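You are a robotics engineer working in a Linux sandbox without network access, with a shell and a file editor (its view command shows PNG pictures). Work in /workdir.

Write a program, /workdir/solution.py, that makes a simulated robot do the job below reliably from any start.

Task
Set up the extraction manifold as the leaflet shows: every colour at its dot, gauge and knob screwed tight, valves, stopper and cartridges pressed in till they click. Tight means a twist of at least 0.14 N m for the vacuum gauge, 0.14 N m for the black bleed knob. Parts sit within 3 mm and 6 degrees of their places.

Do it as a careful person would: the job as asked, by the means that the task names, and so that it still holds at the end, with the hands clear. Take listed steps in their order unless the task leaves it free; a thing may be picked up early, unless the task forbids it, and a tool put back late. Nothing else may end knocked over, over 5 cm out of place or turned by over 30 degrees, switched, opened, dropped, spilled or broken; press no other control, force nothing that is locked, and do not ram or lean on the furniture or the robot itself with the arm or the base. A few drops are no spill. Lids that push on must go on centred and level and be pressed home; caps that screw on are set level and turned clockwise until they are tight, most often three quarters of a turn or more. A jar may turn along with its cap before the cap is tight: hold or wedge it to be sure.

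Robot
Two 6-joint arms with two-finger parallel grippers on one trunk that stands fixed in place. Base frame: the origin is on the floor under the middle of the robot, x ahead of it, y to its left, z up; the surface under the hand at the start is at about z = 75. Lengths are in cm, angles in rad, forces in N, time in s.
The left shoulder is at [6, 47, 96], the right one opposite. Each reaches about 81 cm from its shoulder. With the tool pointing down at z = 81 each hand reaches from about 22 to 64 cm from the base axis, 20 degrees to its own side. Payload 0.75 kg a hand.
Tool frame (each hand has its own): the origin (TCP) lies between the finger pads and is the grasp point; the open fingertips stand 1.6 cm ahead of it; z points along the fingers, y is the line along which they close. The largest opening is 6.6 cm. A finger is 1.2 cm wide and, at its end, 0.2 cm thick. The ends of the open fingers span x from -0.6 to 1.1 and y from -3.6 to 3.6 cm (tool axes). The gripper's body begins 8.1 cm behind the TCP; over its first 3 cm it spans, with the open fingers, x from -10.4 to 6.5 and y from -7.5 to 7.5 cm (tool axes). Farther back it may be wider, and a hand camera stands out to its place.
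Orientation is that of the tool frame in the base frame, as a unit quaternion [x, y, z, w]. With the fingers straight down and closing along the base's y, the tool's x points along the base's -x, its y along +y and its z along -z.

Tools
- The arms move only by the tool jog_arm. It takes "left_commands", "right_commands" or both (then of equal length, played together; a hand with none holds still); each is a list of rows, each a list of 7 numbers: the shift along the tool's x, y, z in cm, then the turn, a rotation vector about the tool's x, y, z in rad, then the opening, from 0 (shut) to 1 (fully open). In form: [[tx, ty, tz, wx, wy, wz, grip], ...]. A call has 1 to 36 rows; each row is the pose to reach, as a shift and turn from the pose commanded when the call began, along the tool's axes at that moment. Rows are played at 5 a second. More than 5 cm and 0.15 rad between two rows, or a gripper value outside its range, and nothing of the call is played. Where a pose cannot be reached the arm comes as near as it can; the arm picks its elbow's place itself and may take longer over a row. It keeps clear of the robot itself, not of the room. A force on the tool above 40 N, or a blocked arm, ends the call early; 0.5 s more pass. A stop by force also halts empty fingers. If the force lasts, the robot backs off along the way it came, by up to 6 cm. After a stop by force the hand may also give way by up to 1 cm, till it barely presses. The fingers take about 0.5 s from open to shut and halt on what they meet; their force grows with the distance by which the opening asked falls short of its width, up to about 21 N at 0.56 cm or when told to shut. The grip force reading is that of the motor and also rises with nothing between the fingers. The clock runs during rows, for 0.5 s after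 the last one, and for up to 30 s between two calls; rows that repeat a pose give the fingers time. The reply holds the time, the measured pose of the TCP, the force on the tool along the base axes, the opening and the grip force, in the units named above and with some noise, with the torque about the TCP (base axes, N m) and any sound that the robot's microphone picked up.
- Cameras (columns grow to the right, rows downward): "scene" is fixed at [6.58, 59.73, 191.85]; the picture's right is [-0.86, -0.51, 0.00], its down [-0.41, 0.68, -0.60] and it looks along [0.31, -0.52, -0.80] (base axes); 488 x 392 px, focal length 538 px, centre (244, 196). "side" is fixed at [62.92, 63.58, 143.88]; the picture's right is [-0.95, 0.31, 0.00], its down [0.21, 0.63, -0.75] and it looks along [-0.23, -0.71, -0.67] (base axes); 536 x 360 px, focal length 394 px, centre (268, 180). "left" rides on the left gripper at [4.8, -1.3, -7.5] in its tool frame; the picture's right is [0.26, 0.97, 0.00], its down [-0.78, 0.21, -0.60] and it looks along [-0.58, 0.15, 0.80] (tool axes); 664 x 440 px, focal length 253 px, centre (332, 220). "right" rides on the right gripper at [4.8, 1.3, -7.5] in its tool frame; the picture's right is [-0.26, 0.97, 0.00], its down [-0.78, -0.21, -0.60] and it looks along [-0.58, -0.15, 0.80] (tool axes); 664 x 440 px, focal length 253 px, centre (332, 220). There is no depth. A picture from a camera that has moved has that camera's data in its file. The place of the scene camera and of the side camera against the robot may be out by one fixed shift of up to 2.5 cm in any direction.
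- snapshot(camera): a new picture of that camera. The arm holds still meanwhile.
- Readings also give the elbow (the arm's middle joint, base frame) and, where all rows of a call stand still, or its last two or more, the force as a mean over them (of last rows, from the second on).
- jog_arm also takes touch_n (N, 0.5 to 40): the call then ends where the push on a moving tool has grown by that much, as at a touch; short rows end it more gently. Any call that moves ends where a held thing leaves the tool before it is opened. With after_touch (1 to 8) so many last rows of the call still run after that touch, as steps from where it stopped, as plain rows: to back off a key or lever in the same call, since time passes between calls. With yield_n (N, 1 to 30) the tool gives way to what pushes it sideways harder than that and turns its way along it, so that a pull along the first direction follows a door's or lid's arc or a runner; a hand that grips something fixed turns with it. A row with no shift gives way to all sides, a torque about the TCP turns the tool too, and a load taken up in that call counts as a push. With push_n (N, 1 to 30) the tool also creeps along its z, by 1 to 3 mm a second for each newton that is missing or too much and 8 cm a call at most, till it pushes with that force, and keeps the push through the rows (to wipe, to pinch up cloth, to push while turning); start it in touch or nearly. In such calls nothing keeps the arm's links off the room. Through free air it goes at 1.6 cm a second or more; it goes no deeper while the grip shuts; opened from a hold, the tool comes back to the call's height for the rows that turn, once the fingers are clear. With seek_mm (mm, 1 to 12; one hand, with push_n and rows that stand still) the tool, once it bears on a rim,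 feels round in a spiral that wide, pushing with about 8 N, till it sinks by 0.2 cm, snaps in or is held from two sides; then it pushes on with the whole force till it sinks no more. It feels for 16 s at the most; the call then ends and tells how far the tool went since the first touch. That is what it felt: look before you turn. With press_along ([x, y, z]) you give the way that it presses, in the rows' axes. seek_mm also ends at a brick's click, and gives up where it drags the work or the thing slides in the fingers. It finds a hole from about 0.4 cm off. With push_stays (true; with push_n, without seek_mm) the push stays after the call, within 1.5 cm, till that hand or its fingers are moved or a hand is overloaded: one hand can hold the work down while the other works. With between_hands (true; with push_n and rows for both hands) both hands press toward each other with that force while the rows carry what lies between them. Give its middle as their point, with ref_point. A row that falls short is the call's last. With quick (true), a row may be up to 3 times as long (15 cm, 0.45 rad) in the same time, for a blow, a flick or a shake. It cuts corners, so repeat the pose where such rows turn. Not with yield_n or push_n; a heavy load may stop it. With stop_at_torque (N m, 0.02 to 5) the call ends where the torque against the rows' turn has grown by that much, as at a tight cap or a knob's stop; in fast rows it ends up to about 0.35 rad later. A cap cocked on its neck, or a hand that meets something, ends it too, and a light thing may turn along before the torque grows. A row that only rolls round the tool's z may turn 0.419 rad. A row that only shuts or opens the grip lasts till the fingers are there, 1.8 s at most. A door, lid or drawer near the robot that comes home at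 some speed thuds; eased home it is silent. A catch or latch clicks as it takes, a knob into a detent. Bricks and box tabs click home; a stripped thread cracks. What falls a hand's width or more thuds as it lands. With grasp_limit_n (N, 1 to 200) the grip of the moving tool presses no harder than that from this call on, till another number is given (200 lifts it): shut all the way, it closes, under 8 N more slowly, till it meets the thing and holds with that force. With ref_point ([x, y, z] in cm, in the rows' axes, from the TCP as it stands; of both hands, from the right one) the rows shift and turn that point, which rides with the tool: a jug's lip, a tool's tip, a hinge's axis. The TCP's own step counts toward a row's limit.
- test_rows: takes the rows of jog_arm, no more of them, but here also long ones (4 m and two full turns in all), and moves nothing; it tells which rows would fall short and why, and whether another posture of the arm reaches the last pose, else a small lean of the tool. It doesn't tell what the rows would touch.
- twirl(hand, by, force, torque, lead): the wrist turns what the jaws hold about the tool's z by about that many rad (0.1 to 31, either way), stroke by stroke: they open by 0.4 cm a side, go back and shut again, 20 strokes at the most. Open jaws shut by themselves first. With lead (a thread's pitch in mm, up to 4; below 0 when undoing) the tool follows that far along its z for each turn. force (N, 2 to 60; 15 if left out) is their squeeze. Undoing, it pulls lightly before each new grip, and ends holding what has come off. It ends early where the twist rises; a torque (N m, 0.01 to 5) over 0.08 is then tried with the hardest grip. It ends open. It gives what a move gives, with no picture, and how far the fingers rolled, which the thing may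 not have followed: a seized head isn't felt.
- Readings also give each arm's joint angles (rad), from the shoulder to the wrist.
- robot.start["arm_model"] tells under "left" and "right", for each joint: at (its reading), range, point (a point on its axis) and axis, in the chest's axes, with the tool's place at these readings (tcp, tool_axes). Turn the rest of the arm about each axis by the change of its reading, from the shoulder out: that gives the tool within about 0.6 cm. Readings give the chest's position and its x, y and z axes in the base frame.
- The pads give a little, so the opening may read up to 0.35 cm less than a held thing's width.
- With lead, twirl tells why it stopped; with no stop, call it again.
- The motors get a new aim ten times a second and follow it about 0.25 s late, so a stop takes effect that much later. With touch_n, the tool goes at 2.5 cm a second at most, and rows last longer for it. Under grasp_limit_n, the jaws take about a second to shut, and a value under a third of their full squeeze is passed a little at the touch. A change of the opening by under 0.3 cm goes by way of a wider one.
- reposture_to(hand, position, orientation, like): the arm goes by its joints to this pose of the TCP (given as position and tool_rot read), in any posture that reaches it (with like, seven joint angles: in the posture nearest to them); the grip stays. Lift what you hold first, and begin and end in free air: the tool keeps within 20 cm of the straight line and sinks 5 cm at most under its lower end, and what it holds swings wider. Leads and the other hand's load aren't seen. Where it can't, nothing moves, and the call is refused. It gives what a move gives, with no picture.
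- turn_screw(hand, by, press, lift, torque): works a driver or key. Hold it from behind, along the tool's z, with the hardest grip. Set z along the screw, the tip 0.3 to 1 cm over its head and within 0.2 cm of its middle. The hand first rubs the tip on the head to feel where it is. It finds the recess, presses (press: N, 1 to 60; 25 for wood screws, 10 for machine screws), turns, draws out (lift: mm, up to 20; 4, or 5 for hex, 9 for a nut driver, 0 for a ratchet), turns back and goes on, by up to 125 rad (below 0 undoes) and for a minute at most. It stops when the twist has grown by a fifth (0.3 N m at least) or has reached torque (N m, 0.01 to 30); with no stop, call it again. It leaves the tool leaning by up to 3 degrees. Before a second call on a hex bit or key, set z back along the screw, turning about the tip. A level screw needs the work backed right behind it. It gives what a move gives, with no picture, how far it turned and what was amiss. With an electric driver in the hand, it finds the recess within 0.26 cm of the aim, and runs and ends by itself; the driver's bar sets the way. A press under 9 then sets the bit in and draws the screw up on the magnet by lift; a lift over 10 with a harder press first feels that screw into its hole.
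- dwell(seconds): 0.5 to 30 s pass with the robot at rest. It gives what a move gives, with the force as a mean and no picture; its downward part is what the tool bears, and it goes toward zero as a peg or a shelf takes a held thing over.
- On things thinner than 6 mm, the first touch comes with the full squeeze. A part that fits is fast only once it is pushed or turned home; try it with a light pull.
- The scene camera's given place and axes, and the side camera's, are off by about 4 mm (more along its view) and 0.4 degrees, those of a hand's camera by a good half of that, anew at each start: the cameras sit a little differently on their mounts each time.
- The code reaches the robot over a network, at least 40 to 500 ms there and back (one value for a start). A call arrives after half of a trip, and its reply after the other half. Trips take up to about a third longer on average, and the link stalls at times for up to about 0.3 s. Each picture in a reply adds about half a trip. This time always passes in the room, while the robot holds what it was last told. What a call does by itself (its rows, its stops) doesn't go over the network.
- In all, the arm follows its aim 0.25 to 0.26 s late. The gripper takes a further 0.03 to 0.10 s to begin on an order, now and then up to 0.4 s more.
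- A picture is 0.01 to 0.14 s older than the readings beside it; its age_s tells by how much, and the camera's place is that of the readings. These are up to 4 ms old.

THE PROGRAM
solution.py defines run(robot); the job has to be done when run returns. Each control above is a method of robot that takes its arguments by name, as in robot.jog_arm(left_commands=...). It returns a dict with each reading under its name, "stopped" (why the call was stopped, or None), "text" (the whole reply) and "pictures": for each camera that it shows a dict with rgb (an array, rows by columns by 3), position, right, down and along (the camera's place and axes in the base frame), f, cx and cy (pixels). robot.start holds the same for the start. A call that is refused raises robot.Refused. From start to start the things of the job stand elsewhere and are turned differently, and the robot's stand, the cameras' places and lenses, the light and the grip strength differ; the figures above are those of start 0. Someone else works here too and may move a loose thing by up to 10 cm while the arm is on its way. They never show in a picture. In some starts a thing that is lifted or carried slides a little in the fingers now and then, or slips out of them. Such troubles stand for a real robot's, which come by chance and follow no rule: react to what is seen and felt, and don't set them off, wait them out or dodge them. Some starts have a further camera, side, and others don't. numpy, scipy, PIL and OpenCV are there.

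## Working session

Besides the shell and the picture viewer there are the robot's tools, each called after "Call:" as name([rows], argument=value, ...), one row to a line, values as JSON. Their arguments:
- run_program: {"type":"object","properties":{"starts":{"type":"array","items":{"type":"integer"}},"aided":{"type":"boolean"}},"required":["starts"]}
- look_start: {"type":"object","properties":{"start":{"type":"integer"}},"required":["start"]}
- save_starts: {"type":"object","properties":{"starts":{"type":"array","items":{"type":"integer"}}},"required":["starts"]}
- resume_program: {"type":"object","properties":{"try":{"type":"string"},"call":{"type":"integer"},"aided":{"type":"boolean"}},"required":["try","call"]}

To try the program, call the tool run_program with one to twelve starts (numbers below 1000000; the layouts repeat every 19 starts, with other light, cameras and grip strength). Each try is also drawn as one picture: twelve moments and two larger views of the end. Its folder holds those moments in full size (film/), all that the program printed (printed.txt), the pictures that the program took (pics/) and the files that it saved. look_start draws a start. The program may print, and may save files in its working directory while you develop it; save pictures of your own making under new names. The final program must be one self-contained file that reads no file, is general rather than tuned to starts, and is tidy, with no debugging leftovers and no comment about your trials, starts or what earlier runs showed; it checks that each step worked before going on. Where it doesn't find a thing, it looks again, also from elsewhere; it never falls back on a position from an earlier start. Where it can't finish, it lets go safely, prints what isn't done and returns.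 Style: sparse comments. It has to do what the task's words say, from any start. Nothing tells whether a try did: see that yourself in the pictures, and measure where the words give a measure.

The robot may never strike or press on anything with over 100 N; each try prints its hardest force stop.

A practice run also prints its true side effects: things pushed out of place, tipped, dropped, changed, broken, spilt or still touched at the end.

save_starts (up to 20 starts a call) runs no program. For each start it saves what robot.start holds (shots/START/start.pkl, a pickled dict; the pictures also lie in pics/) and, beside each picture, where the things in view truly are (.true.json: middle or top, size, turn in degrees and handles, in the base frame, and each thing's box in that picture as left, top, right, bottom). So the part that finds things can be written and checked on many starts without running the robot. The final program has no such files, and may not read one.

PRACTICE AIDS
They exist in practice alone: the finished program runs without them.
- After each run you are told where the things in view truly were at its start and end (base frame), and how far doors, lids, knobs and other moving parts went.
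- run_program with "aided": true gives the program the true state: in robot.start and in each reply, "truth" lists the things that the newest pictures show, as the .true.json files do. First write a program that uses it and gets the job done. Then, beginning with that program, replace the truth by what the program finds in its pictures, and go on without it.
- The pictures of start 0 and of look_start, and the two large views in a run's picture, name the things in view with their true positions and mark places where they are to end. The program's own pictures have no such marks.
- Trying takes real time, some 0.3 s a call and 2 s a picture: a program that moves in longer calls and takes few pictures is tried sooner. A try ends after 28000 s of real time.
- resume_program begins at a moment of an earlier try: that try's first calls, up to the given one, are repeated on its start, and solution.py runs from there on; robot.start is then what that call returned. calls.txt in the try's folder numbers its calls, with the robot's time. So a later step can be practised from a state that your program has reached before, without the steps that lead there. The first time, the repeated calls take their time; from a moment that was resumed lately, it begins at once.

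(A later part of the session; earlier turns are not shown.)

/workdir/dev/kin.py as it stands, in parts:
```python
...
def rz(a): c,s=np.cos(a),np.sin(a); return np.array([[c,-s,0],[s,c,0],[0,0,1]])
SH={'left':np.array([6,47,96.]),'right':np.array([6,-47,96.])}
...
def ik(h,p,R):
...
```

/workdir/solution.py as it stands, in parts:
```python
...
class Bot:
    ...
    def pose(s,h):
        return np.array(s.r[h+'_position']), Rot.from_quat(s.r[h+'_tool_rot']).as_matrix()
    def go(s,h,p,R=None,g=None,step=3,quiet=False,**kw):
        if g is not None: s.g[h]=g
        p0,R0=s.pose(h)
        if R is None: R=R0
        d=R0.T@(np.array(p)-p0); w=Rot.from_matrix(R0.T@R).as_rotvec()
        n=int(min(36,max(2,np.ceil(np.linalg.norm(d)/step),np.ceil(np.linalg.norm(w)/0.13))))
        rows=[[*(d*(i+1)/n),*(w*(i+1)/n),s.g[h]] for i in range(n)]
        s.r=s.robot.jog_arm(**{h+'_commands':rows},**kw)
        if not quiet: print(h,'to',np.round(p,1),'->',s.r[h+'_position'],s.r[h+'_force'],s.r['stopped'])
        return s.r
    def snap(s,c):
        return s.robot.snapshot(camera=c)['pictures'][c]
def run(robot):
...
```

View /workdir/tmp/m.png

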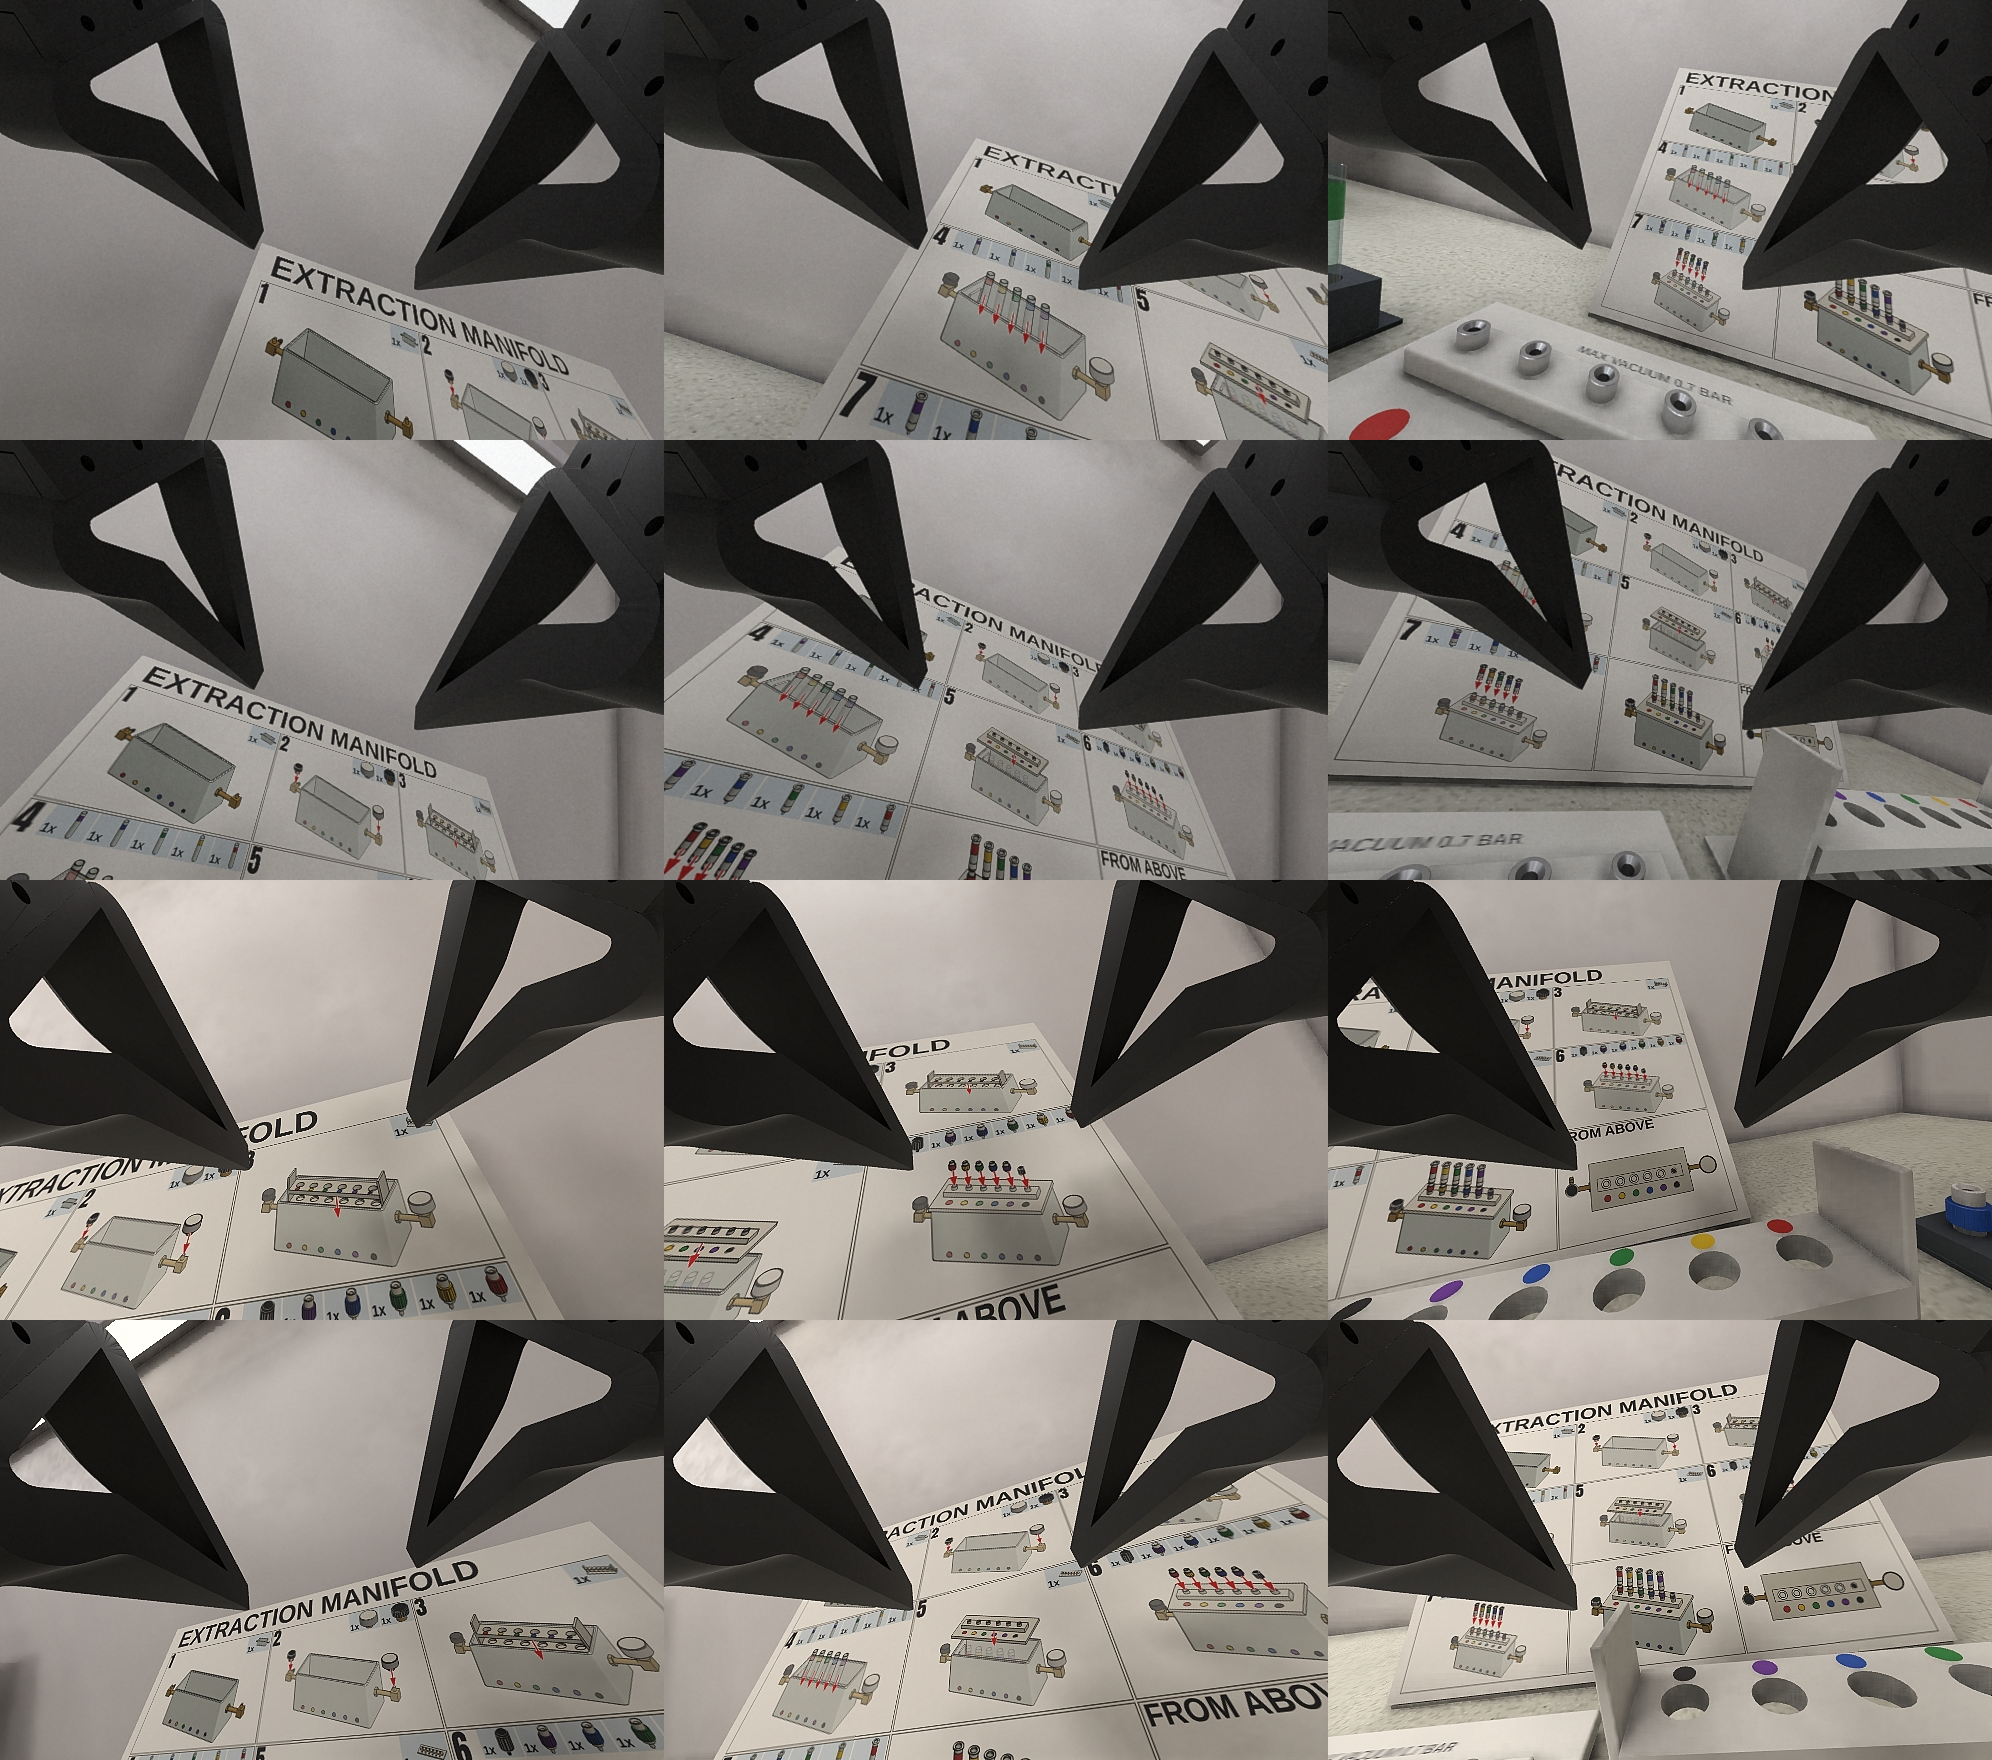

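```bash
cd /workdir; cat > dev/base0.py <<'EOF'
import pickle
def down(yaw=0, pitch=0, az=0):
    a=np.radians(az)
    return Rot.from_rotvec(np.radians(pitch)*np.array([np.sin(a),-np.cos(a),0])).as_matrix()@rz(np.radians(yaw)) @ np.diag([-1.,1,-1])
def azim(h,p): return np.degrees(np.arctan2(p[1]-SH[h][1],p[0]-SH[h][0]))
class Bot:
    def __init__(s, robot):
        s.robot=robot; s.r=robot.start; s.g={'left':1.,'right':1.}
        s.cmd={h:s.pose(h) for h in SH}; s.log=[]; s.shots=[]
    def pose(s,h):
        return np.array(s.r[h+'_position']), Rot.from_quat(s.r[h+'_tool_rot']).as_matrix()
    def note(s,h,kind):
        s.log.append(dict(h=h,kind=kind,cmd=s.cmd[h],r={k:v for k,v in s.r.items() if k!='pictures'}))
    def go(s,h,p,R=None,g=None,step=3,quiet=False,hold=0,**kw):
        if g is not None: s.g[h]=g
        p0,R0=s.cmd[h]; p=np.array(p,float)
        if R is None: R=R0
        d=R0.T@(p-p0); w=Rot.from_matrix(R0.T@R).as_rotvec()
        n=int(min(36-hold,max(1,np.ceil(np.linalg.norm(d)/step),np.ceil(np.linalg.norm(w)/0.13))))
        rows=[[*(d*(i+1)/n),*(w*(i+1)/n),s.g[h]] for i in range(n)]
        rows+=rows[-1:]*hold
        s.r=s.robot.jog_arm(**{h+'_commands':rows},**kw)
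        s.cmd[h]=(p,R)
        if s.r['stopped']: s.cmd[h]=s.pose(h)
        s.note(h,'go')
        if not quiet: print(h,'to',np.round(p,1),'err',np.round(s.pose(h)[0]-p,2),s.r[h+'_force'],s.r['stopped'])
        return s.r
    def rep(s,h,p,R):
        s.r=s.robot.reposture_to(hand=h,position=list(map(float,p)),orientation=Rot.from_matrix(R).as_quat().tolist())
        s.cmd[h]=(np.array(p,float),R); s.note(h,'rep')
    def snap(s,c,tag=''):
        r=s.robot.snapshot(camera=c)
        s.shots.append(dict(cam=c,tag=tag,pic=r['pictures'][c],r={k:v for k,v in s.r.items() if k!='pictures'},truth=r.get('truth')))
        return r['pictures'][c]
    def save(s):
        pickle.dump(dict(log=s.log,shots=s.shots),open('data.pkl','wb'))
def view(h,T,dist,tilt,dyaw=0,off=0.3,zmin=0):
    az=azim(h,T)
    for t in np.arange(tilt,70,2.):
        R=down(az+dyaw,t,az)
        d=R@np.array([-np.sin(off),0,np.cos(off)])
        p=np.array(T)-d*dist-R@np.array([4.8,0,-7.5])
        p[2]=max(p[2],zmin)
        q=ik(h,p,R)
        if q is not None and q[3]>0.6: return p,R
EOF
cat > dev/e2.py <<'EOF'
def run(robot):
    b=Bot(robot)
    print(robot.test_rows(left_commands=[[0,0,1,0,0,0,1]])['text'])
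    print(robot.test_rows(left_commands=[[-40,0,1,0,0,0,1]])['text'])
    b.rep('right',[32,-47,105],down()); print(b.r['text'])
    b.rep('left',[32,20,105],down(-40))
    def tour(h,L):
        for tag,T,dist,tilt,dyaw,zmin in L:
            v=view(h,T,dist,tilt,dyaw,zmin=zmin)
            if v is None: print('no',tag); continue
            p,R=v
            p0=b.cmd[h][0]
            if np.linalg.norm(p-p0)>8:
                pm=(p+p0)/2; pm[2]=max(p[2],p0[2],94)
                for k in range(10):
                    q=ik(h,pm,R)
                    if q is not None and q[3]>0.5: break
                    pm[:2]+=(SH[h]-pm)[:2]*0.03
                b.go(h,pm,R)
            b.go(h,p,R,hold=2); b.snap(h,tag)
    tour('left',[('gauge',[50,20,79],20,0,0,88),('gauge',[50,20,79],14,0,0,85),('gauge',[50,20,79],14,0,-60,85),('gauge',[50,20,79],14,40,-20,86),('gauge',[50,20,79],14,0,60,87),
      ('tubes',[57,28.5,81],18,0,0,89),('tubes',[57,28.5,81],16,10,70,89),('tubes',[57,28.5,81],16,10,-70,89),('tubes',[51,28.5,81],13,30,0,88),
      ('lid',[65,11.6,77],22,20,0,86),('lid',[65,11.6,77],16,20,30,84),('lid',[65,15,77],13,20,30,83),('lid',[65,11.6,77],18,20,-50,86),('lid',[65,11.6,77],18,20,110,86),
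      ('port',[45,7,83],15,0,0,90),('port',[45,7,83],14,0,-70,90),('port',[45,7,83],14,20,50,90),('port',[45,7,83],15,0,-130,90),
      ('ch',[38,-4,82],24,10,0,92),('ch',[38,-4,82],24,10,-60,92),('ch',[38,-4,82],22,20,-130,92),('ch',[38,-4,82],22,20,30,92)])
    b.go('left',[32,20,103],down(-40)); b.go('left',[28,50,105],down())
    tour('right',[('cart',[57,-40.5,80],18,0,0,87),('cart',[57,-40.5,80],14,10,70,86),('cart',[57,-40.5,80],14,10,-70,86),('cart',[50,-40.5,80],11,30,0,85),
       ('valve',[57,-33,78],16,0,0,86),('valve',[55,-33,78],13,10,-70,85),('valve',[49,-33,78],11,30,0,83),('valve',[55,-33,78],13,10,70,86),
       ('rack',[64.5,-13,80],22,20,0,88),('rack',[64.5,-13,80],17,20,-30,87),('rack',[64.5,-13,80],18,20,50,88),('rack',[64.5,-17,80],16,20,-110,88),
       ('port',[30,-19,83],15,0,0,90),('port',[30,-19,83],14,0,70,90),('port',[30,-19,83],14,20,-60,90),('port',[30,-19,83],15,0,-120,90),
       ('ch',[37,-7,82],24,0,0,92),('ch',[37,-7,82],24,10,-70,92),('ch',[37,-7,82],22,10,100,92),('ch',[37,-7,82],20,10,-140,92)])
    b.go('right',[32,-25,105],down(40))
    b.save()
EOF
cat dev/kin.py dev/base0.py dev/e2.py > solution.py
```

```text
(no output)
```

Call:
run_program(starts=[0], aided=true)

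```text
start 0: the program ran to its end; ended at 169 s after 101 calls; force stops 0; side effects: none; picture: runs/005_start0/film.png
truly, at the start (base frame, cm): glass vacuum chamber middle [37.6, -6.0, 80.5], turned 60.0 degrees; white tube rack middle [64.5, -13.2, 79.3], turned 87.0 degrees; manifold lid middle [65.0, 11.6, 76.7], turned -91.0 degrees; red banded collection tube middle [60.8, 28.5, 79.8], turned -90.0 degrees; yellow banded collection tube middle [49.4, 28.5, 79.8], turned -90.0 degrees; green banded collection tube middle [64.6, 28.5, 79.8], turned -90.0 degrees; blue banded collection tube middle [53.2, 28.5, 79.8], turned -90.0 degrees; purple banded collection tube middle [57.0, 28.5, 79.8], turned -90.0 degrees; red flow valve middle [51.8, -33.0, 77.4], turned -90.0 degrees; red banded sorbent cartridge middle [65.1, -40.5, 78.8], turned -90.0 degrees; yellow flow valve middle [63.2, -33.0, 77.4], turned -90.0 degrees; yellow banded sorbent cartridge middle [57.5, -40.5, 78.8], turned -90.0 degrees; green flow valve middle [48.0, -33.0, 77.4], turned -90.0 degrees; green banded sorbent cartridge middle [53.7, -40.5, 78.8], turned -90.0 degrees; blue flow valve middle [67.0, -33.0, 77.4], turned -90.0 degrees; blue banded sorbent cartridge middle [61.3, -40.5, 78.8], turned -90.0 degrees
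truly, at the end (base frame, cm): glass vacuum chamber middle [37.6, -6.0, 80.5], turned 60.0 degrees; white tube rack middle [58.7, -12.5, 79.3], turned 87.0 degrees; manifold lid middle [65.0, 11.6, 76.7], turned -91.0 degrees; red banded collection tube middle [60.8, 28.5, 79.8], turned -90.0 degrees; yellow banded collection tube middle [49.4, 28.5, 79.8], turned -90.0 degrees; green banded collection tube middle [64.6, 28.5, 79.8], turned -90.0 degrees; blue banded collection tube middle [53.2, 28.5, 79.8], turned -90.0 degrees; purple banded collection tube middle [57.0, 28.5, 79.8], turned -90.0 degrees; red flow valve middle [51.8, -33.0, 77.4], turned -90.0 degrees; red banded sorbent cartridge middle [65.1, -40.5, 78.8], turned -90.0 degrees; yellow flow valve middle [63.2, -33.0, 77.4], turned -90.0 degrees; yellow banded sorbent cartridge middle [57.5, -40.5, 78.8], turned -90.0 degrees; green flow valve middle [48.0, -33.0, 77.4], turned -90.0 degrees; green banded sorbent cartridge middle [53.7, -40.5, 78.8], turned -90.0 degrees; blue flow valve middle [67.0, -33.0, 77.4], turned -90.0 degrees; blue banded sorbent cartridge middle [61.3, -40.5, 78.8], turned -90.0 degrees
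9.8, 0.0] None
left to [40.   3.6 96.8] err [ 0.06  0.16 -2.81] [11.8, -14.5, 0.8] None
left to [35.4  0.2 96.8] err [-0.04  0.29 -2.78] [6.3, -8.8, -2.1] None
left to [37.7  0.3 97. ] err [-0.11  0.09 -0.72] [-10.9, 14.7, -4.4] None
left to [37.2 -0.3 95.1] err [-0.1   0.15 -2.79] [8.2, -13.6, -0.4] None
left to [34.1  0.6 94.2] err [ 0.    0.19 -2.58] [8.8, -13.3, -1.5] None
left to [ 32.  20. 103.] err [-0.07 -0.3  -1.41] [7.3, -8.7, 1.0] None
left to [ 28.  50. 105.] err [ 0.1  -0.04 -0.59] [6.7, 0.6, 0.6] None
right to [ 44.2 -43.8 105. ] err [-0.26 -0.17 -0.56] [-11.5, -1.2, -5.0] None
right to [ 56.5 -40.6  89.7] err [-0.51 -0.41 -0.58] [-14.7, -1.5, -0.5] None
right to [ 56.1 -40.   86. ] err [-0.63 -0.06 -2.23] [14.9, 3.2, -2.3] None
right to [ 56.3 -41.2  86. ] err [-0.6   0.02 -2.12] [2.1, 0.6, -4.3] None
right to [ 49.8 -40.5  85. ] err [-0.49  0.01 -1.68] [10.0, 2.6, -5.0] None
right to [ 53.5 -36.8  94. ] err [-0.29 -0.19 -0.65] [-13.2, -3.5, -1.5] None
right to [ 57.1 -33.   86. ] err [-0.36 -0.17 -0.66] [-15.0, -4.1, 1.3] None
right to [ 54.7 -34.   85. ] err [-0.56 -0.25 -2.2 ] [13.1, 2.8, -3.4] None
right to [ 48.8 -33.1  83. ] err [-0.46 -0.21 -1.68] [10.0, 2.5, -5.3] None
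right to [ 54.2 -32.3  86. ] err [-0.45 -0.32 -0.6 ] [-12.6, -3.9, 0.5] None
right to [ 56.7 -24.2  94. ] err [-0.5  -0.5  -2.33] [-5.0, -2.0, -4.3] None
right to [ 59.1 -16.1  92.1] err [-0.4  -0.2  -1.12] [-18.4, -11.0, -2.3] None
right to [ 61.7 -14.5  88.1] err [-0.25 -0.29 -1.15] [-19.6, -11.2, -1.4] None
right to [ 61.6 -15.2  89. ] err [-0.36 -0.11 -2.46] [0.2, -0.1, -3.0] None
right to [ 62.1 -18.3  88. ] err [-0.61 -0.15 -3.35] [13.3, 8.3, -3.0] None
right to [ 46.2 -18.5  94. ] err [ 0.08 -0.02 -2.16] [14.2, 9.0, -1.4] None
right to [ 30.2 -18.7  90. ] err [-0.03 -0.21 -1.24] [8.4, 8.6, -1.5] None
right to [ 29.7 -18.4  90. ] err [-0.13 -0.34 -1.27] [5.4, 9.1, -1.5] None
right to [ 29.3 -20.7  90. ] err [-0.1  -0.23 -0.97] [7.6, 6.3, -2.1] None
right to [ 30.1 -19.3  90. ] err [-0.4  -0.21 -0.42] [-6.9, -7.7, -1.3] None
right to [ 32.9 -14.1  97.4] err [-0.13 -0.33 -0.62] [-7.1, -10.2, -2.7] None
right to [35.6 -8.8 97.4] err [-0.07 -0.15 -0.62] [-9.9, -11.9, -3.5] None
right to [33.2 -8.4 97.1] err [-0.02 -0.09 -2.03] [7.7, 9.3, 0.1] None
right to [37.1 -9.7 95.4] err [-0.34 -0.24 -0.7 ] [-9.8, -9.3, -1.4] None
right to [35.7 -7.5 93.6] err [ 0.16 -1.03 -0.01] [-7.2, -9.1, -0.7] None
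right to [ 32. -25. 105.] err [  3.83  16.67 -11.4 ] [1.2, -0.4, 2.8] None
```

```bash
cd /workdir; head -70 runs/005_start0/printed.txt; ls runs/005_start0; cat > dev/mos.py <<'EOF'
import pickle,sys,numpy as np
from PIL import Image,ImageDraw
def mosaic(ims,out,cols=3,labels=None,scale=1):
    w=max(i.shape[1] for i in ims); h=max(i.shape[0] for i in ims)
    w=int(w*scale);h=int(h*scale)
    M=Image.new('RGB',(w*cols,h*((len(ims)+cols-1)//cols)))
    for j,i in enumerate(ims):
        im=Image.fromarray(np.ascontiguousarray(i))
        if scale!=1: im=im.resize((int(im.width*scale),int(im.height*scale)),Image.LANCZOS)
        if labels: ImageDraw.Draw(im).text((3,3),str(labels[j]),fill=(255,0,0))
        M.paste(im,(w*(j%cols),h*(j//cols)))
    M.save(out)
if __name__=='__main__':
    D=pickle.load(open(sys.argv[1],'rb'))['shots']; idx=eval(sys.argv[2])
    mosaic([D[i]['pic']['rgb'] for i in idx],'/workdir/tmp/m.png',int(sys.argv[3]) if len(sys.argv)>3 else 3,[f"{i} {D[i]['tag']}" for i in idx],float(sys.argv[4]) if len(sys.argv)>4 else 1)
EOF
python3 dev/mos.py runs/005_start0/data.pkl "range(0,12)"
```

```text
every row is in reach
left hand would fall short: row 1 (row 1: the arm is stretched; short by 33.4 cm and 0.0 rad; no clear posture reaches the last pose from here)
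clock: 1.6
left_position: [35.05, 4.89, 100.54]
left_tool_rot: [0.001, 1.0, 0.005, -0.004]
left_force: [2.1, -2.0, 2.0]
left_ft_torque: [0.08, -0.01, 0.0]
left_opening: 6.6
left_grip_force: 0.2
left_joint angles: [0.967, 0.586, 0.0, 0.89, 0.002, 1.679, 0.965]
left_elbow: [18.3, 29.19, 117.71]
right_position: [32.17, -46.8, 104.46]
right_tool_rot: [-0.002, 1.0, 0.0, -0.012]
right_force: [9.2, 1.5, 3.9]
right_ft_torque: [0.06, 0.28, -0.04]
right_opening: 6.6
right_grip_force: 0.0
right_joint angles: [0.007, -0.302, 0.0, 1.939, 0.0, 1.531, 0.002]
right_elbow: [2.79, -46.99, 126.41]
chest position: [-0.0, -0.0, 96.01]
chest axes: [[1.0, -0.0001, 0.0], [0.0001, 1.0, 0.0], [0.0, 0.0, 1.0]]
left to [ 40.5  20.3 105. ] err [-0.33  0.06 -0.52] [-11.1, 7.7, -4.9] None
left to [49.1 20.6 90.6] err [-0.45  0.06 -0.68] [-11.5, 6.6, -0.2] None
left to [50.6 19.7 85. ] err [-0.5   0.16 -0.57] [-10.8, 4.9, 1.6] None
left to [50.  19.3 85. ] err [-0.13  0.19 -0.93] [4.9, -2.7, 1.9] None
left to [47.1 21.5 86. ] err [-0.38  0.37 -2.02] [9.3, -5.5, -4.8] None
left to [50.6 20.3 87. ] err [-0.32  0.13 -0.64] [-14.0, 8.7, -0.8] None
left to [53.5 24.5 94. ] err [-0.42  0.02 -2.19] [-2.5, 0.7, -3.9] None
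left to [56.5 28.7 90.7] err [-0.45  0.05 -0.5 ] [-12.0, 3.7, 0.6] None
left to [55.8 29.  89. ] err [-0.35  0.26 -2.6 ] [16.5, -5.6, -2.4] None
left to [55.7 28.9 89. ] err [-0.44  0.22 -2.5 ] [3.5, -0.3, -4.8] None
left to [49.5 29.1 88. ] err [-0.37  0.23 -1.9 ] [11.3, -3.9, -4.5] None
left to [54.6 22.  94. ] err [-0.19  0.41 -0.61] [-10.6, 5.6, -0.9] None
left to [59.7 14.8 89.1] err [-0.16  0.31 -0.83] [-16.8, 11.0, -1.2] None
left to [62.6 13.1 84.2] err [-0.32  0.27 -0.92] [-18.6, 11.6, 0.3] None
left to [64.3 15.9 83. ] err [-0.34  0.02 -0.74] [0.9, -1.3, 3.1] None
left to [62.1 13.8 86. ] err [-0.62  0.56 -3.89] [7.5, -3.3, -5.7] None
left to [61.8 13.  86.1] err [-0.62  0.58 -3.7 ] [5.6, -2.2, -5.4] None
left to [50.7 12.  94. ] err [-0.15  0.18 -3.28] [12.4, -10.5, -3.1] None
left to [45.3  6.7 90. ] err [-0.2   0.38 -3.02] [17.6, -17.6, -0.4] None
left to [44.7  6.4 90. ] err [-0.22  0.38 -2.98] [4.9, -4.7, -4.5] None
left to [44.2  8.5 90. ] err [-0.24  0.35 -2.58] [11.6, -10.0, -2.5] None
left to [44.6  7.  90. ] err [-0.04  0.26 -0.7 ] [-9.8, 9.8, 0.0] None
left to [40.   3.6 96.8] err [ 0.06  0.16 -2.81] [11.8, -14.5, 0.8] None
left to [35.4  0.2 96.8] err [-0.04  0.29 -2.78] [6.3, -8.8, -2.1] None
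left to [37.7  0.3 97. ] err [-0.11  0.09 -0.72] [-10.9, 14.7, -4.4] None
left to [37.2 -0.3 95.1] err [-0.1   0.15 -2.79] [8.2, -13.6, -0.4] None
left to [34.1  0.6 94.2] err [ 0.    0.19 -2.58] [8.8, -13.3, -1.5] None
left to [ 32.  20. 103.] err [-0.07 -0.3  -1.41] [7.3, -8.7, 1.0] None
left to [ 28.  50. 105.] err [ 0.1  -0.04 -0.59] [6.7, 0.6, 0.6] None
right to [ 44.2 -43.8 105. ] err [-0.26 -0.17 -0.56] [-11.5, -1.2, -5.0] None
right to [ 56.5 -40.6  89.7] err [-0.51 -0.41 -0.58] [-14.7, -1.5, -0.5] None
right to [ 56.1 -40.   86. ] err [-0.63 -0.06 -2.23] [14.9, 3.2, -2.3] None
right to [ 56.3 -41.2  86. ] err [-0.6   0.02 -2.12] [2.1, 0.6, -4.3] None
right to [ 49.8 -40.5  85. ] err [-0.49  0.01 -1.68] [10.0, 2.6, -5.0] None
right to [ 53.5 -36.8  94. ] err [-0.29 -0.19 -0.65] [-13.2, -3.5, -1.5] None
right to [ 57.1 -33.   86. ] err [-0.36 -0.17 -0.66] [-15.0, -4.1, 1.3] None
right to [ 54.7 -34.   85. ] err [-0.56 -0.25 -2.2 ] [13.1, 2.8, -3.4] None
right to [ 48.8 -33.1  83. ] err [-0.46 -0.21 -1.68] [10.0, 2.5, -5.3] None
right to [ 54.2 -32.3  86. ] err [-0.45 -0.32 -0.6 ] [-12.6, -3.9, 0.5] None
right to [ 56.7 -24.2  94. ] err [-0.5  -0.5  -2.33] [-5.0, -2.0, -4.3] None
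right to [ 59.1 -16.1  92.1] err [-0.4  -0.2  -1.12] [-18.4, -11.0, -2.3] None
right to [ 61.7 -14.5  88.1] err [-0.25 -0.29 -1.15] [-19.6, -11.2, -1.4] None
right to [ 61.6 -15.2  89. ] err [-0.36 -0.11 -2.46] [0.2, -0.1, -3.0] None
right to [ 62.1 -18.3  88. ] err [-0.61 -0.15 -3.35] [13.3, 8.3, -3.0] None
right to [ 46.2 -18.5  94. ] err [ 0.08 -0.02 -2.16] [14.2, 9.0, -1.4] None
right to [ 30.2 -18.7  90. ] err [-0.03 -0.21 -1.24] [8.4, 8.6, -1.5] None
right to [ 29.7 -18.4  90. ] err [-0.13 -0.34 -1.27] [5.4, 9.1, -1.5] None
right to [ 29.3 -20.7  90. ] err [-0.1  -0.23 -0.97] [7.6, 6.3, -2.1] None
right to [ 30.1 -19.3  90. ] err [-0.4  -0.21 -0.42] [-6.9, -7.7, -1.3] None
calls.txt
data.pkl
film
film.png
pics
printed.txt
solution.py
```

View /workdir/tmp/m.png

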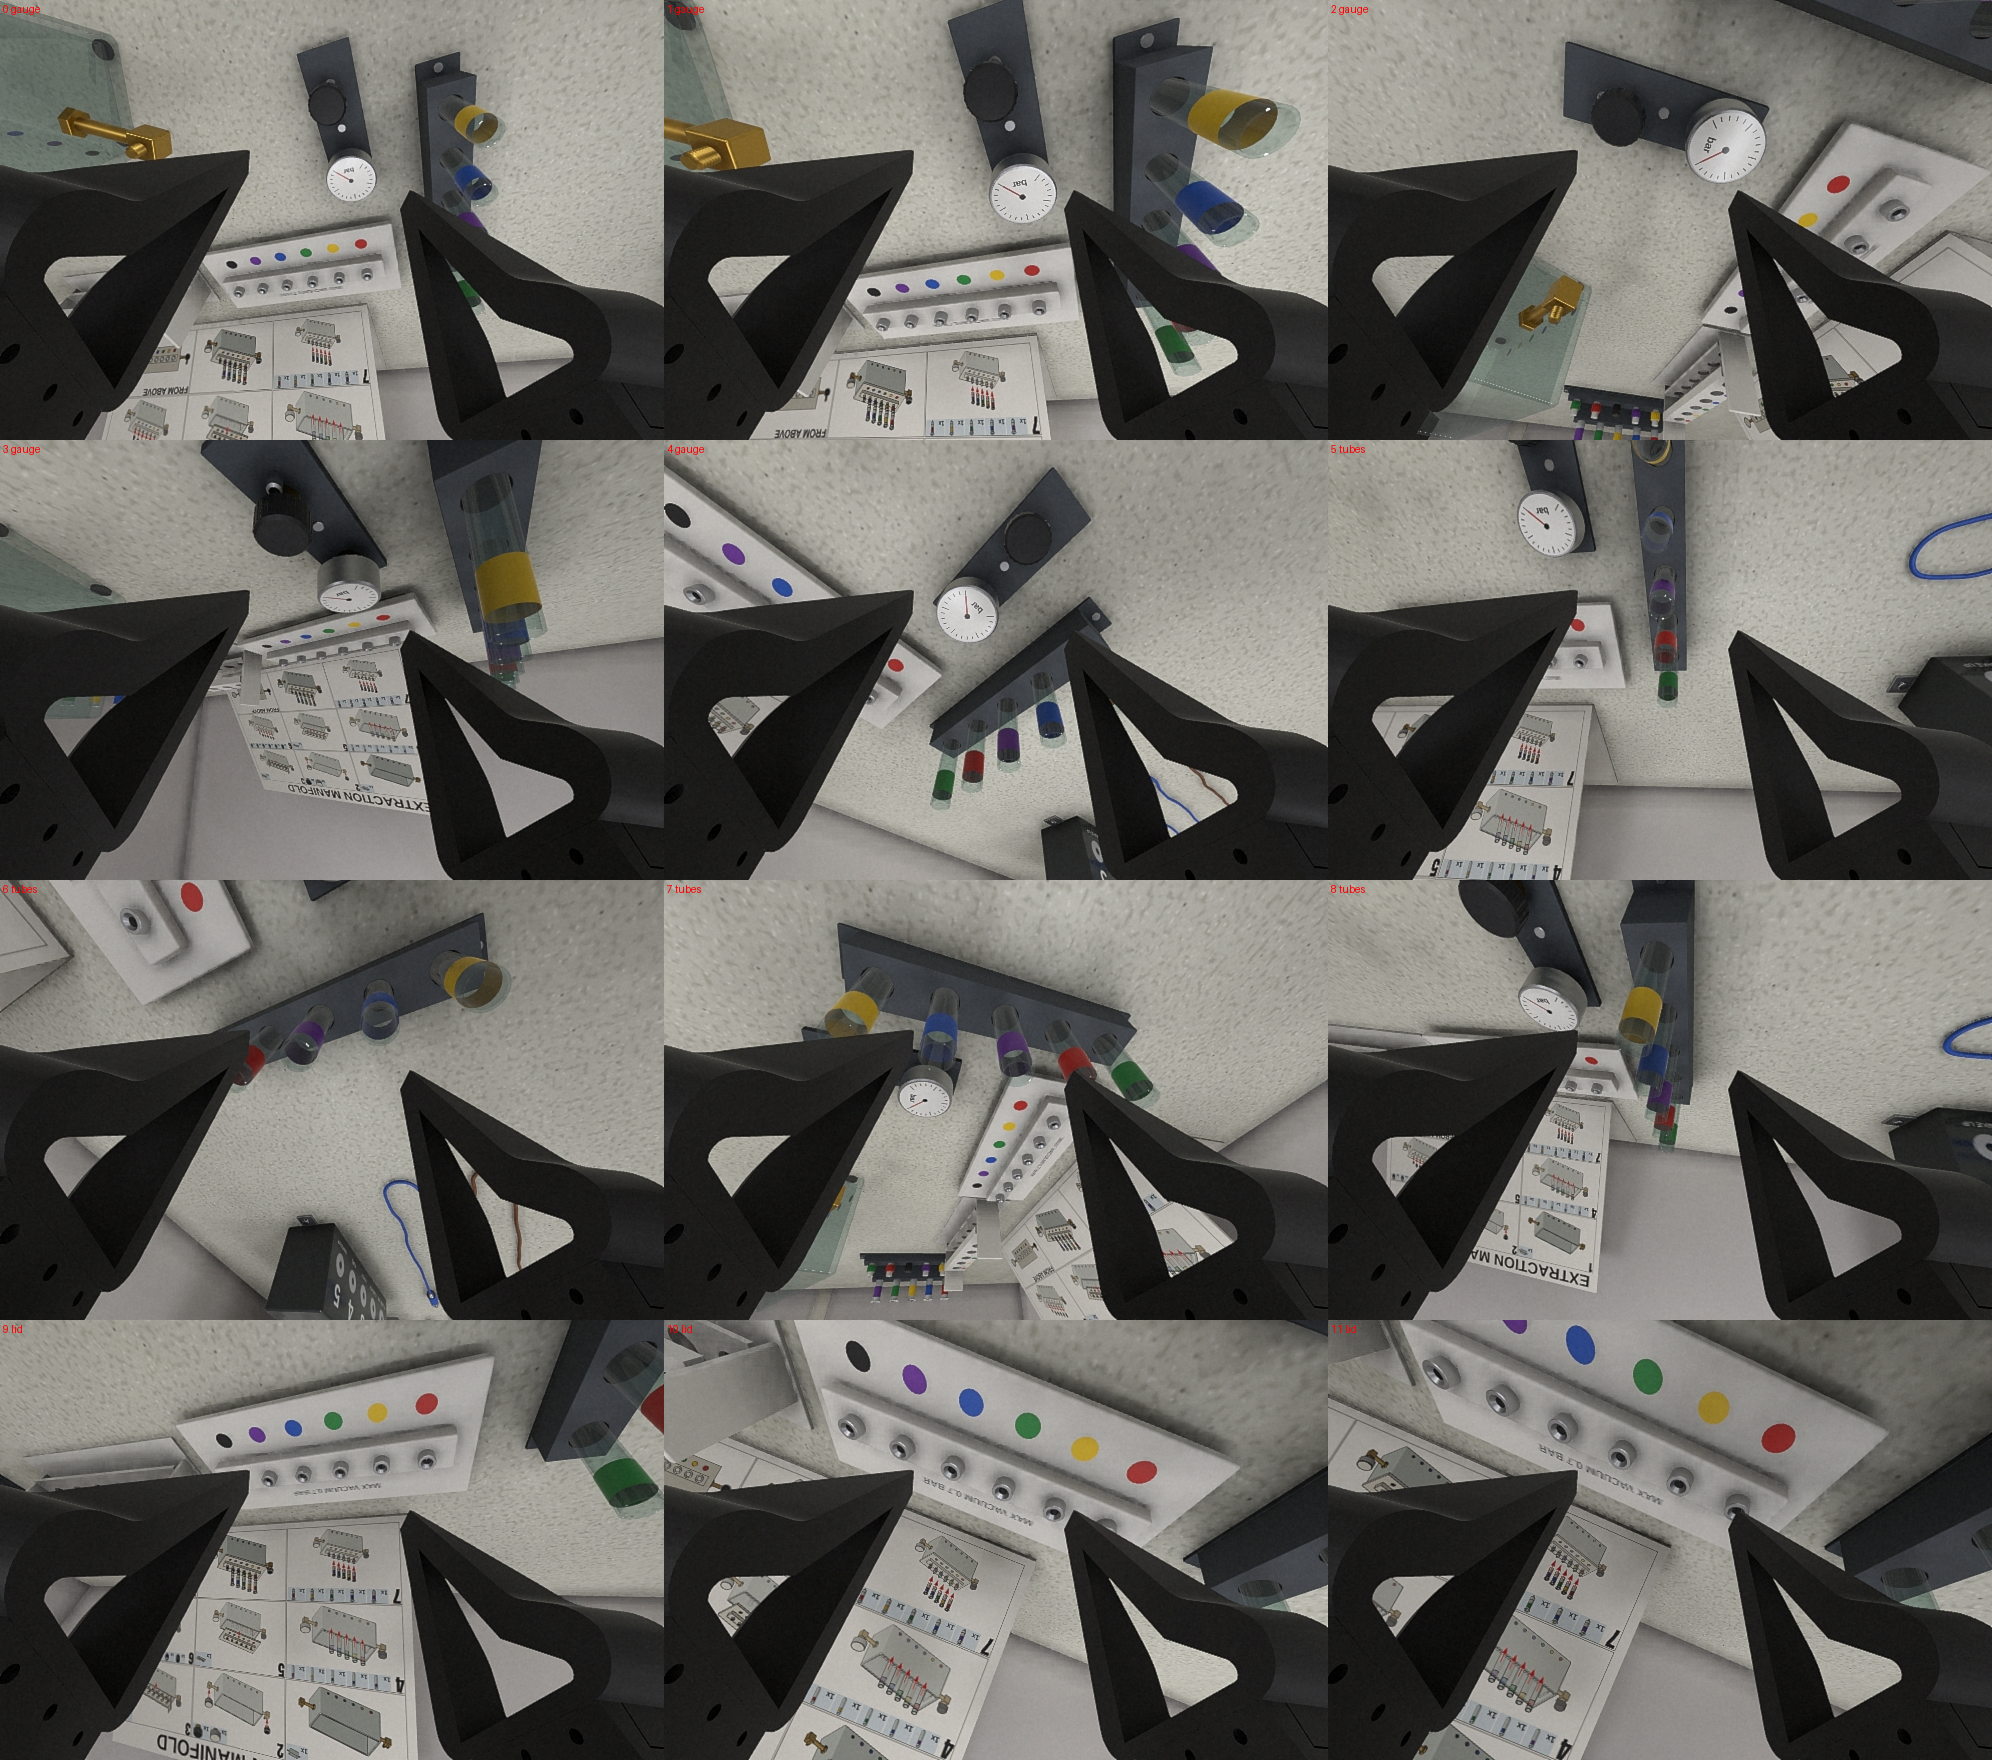

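```bash
cd /workdir; python3 dev/mos.py runs/005_start0/data.pkl "list(range(14,22))+[34,35,36,37]"; cp tmp/m.png tmp/m1.png;  python3 dev/mos.py runs/005_start0/data.pkl "range(22,34)"
```

```text
(no output)
```

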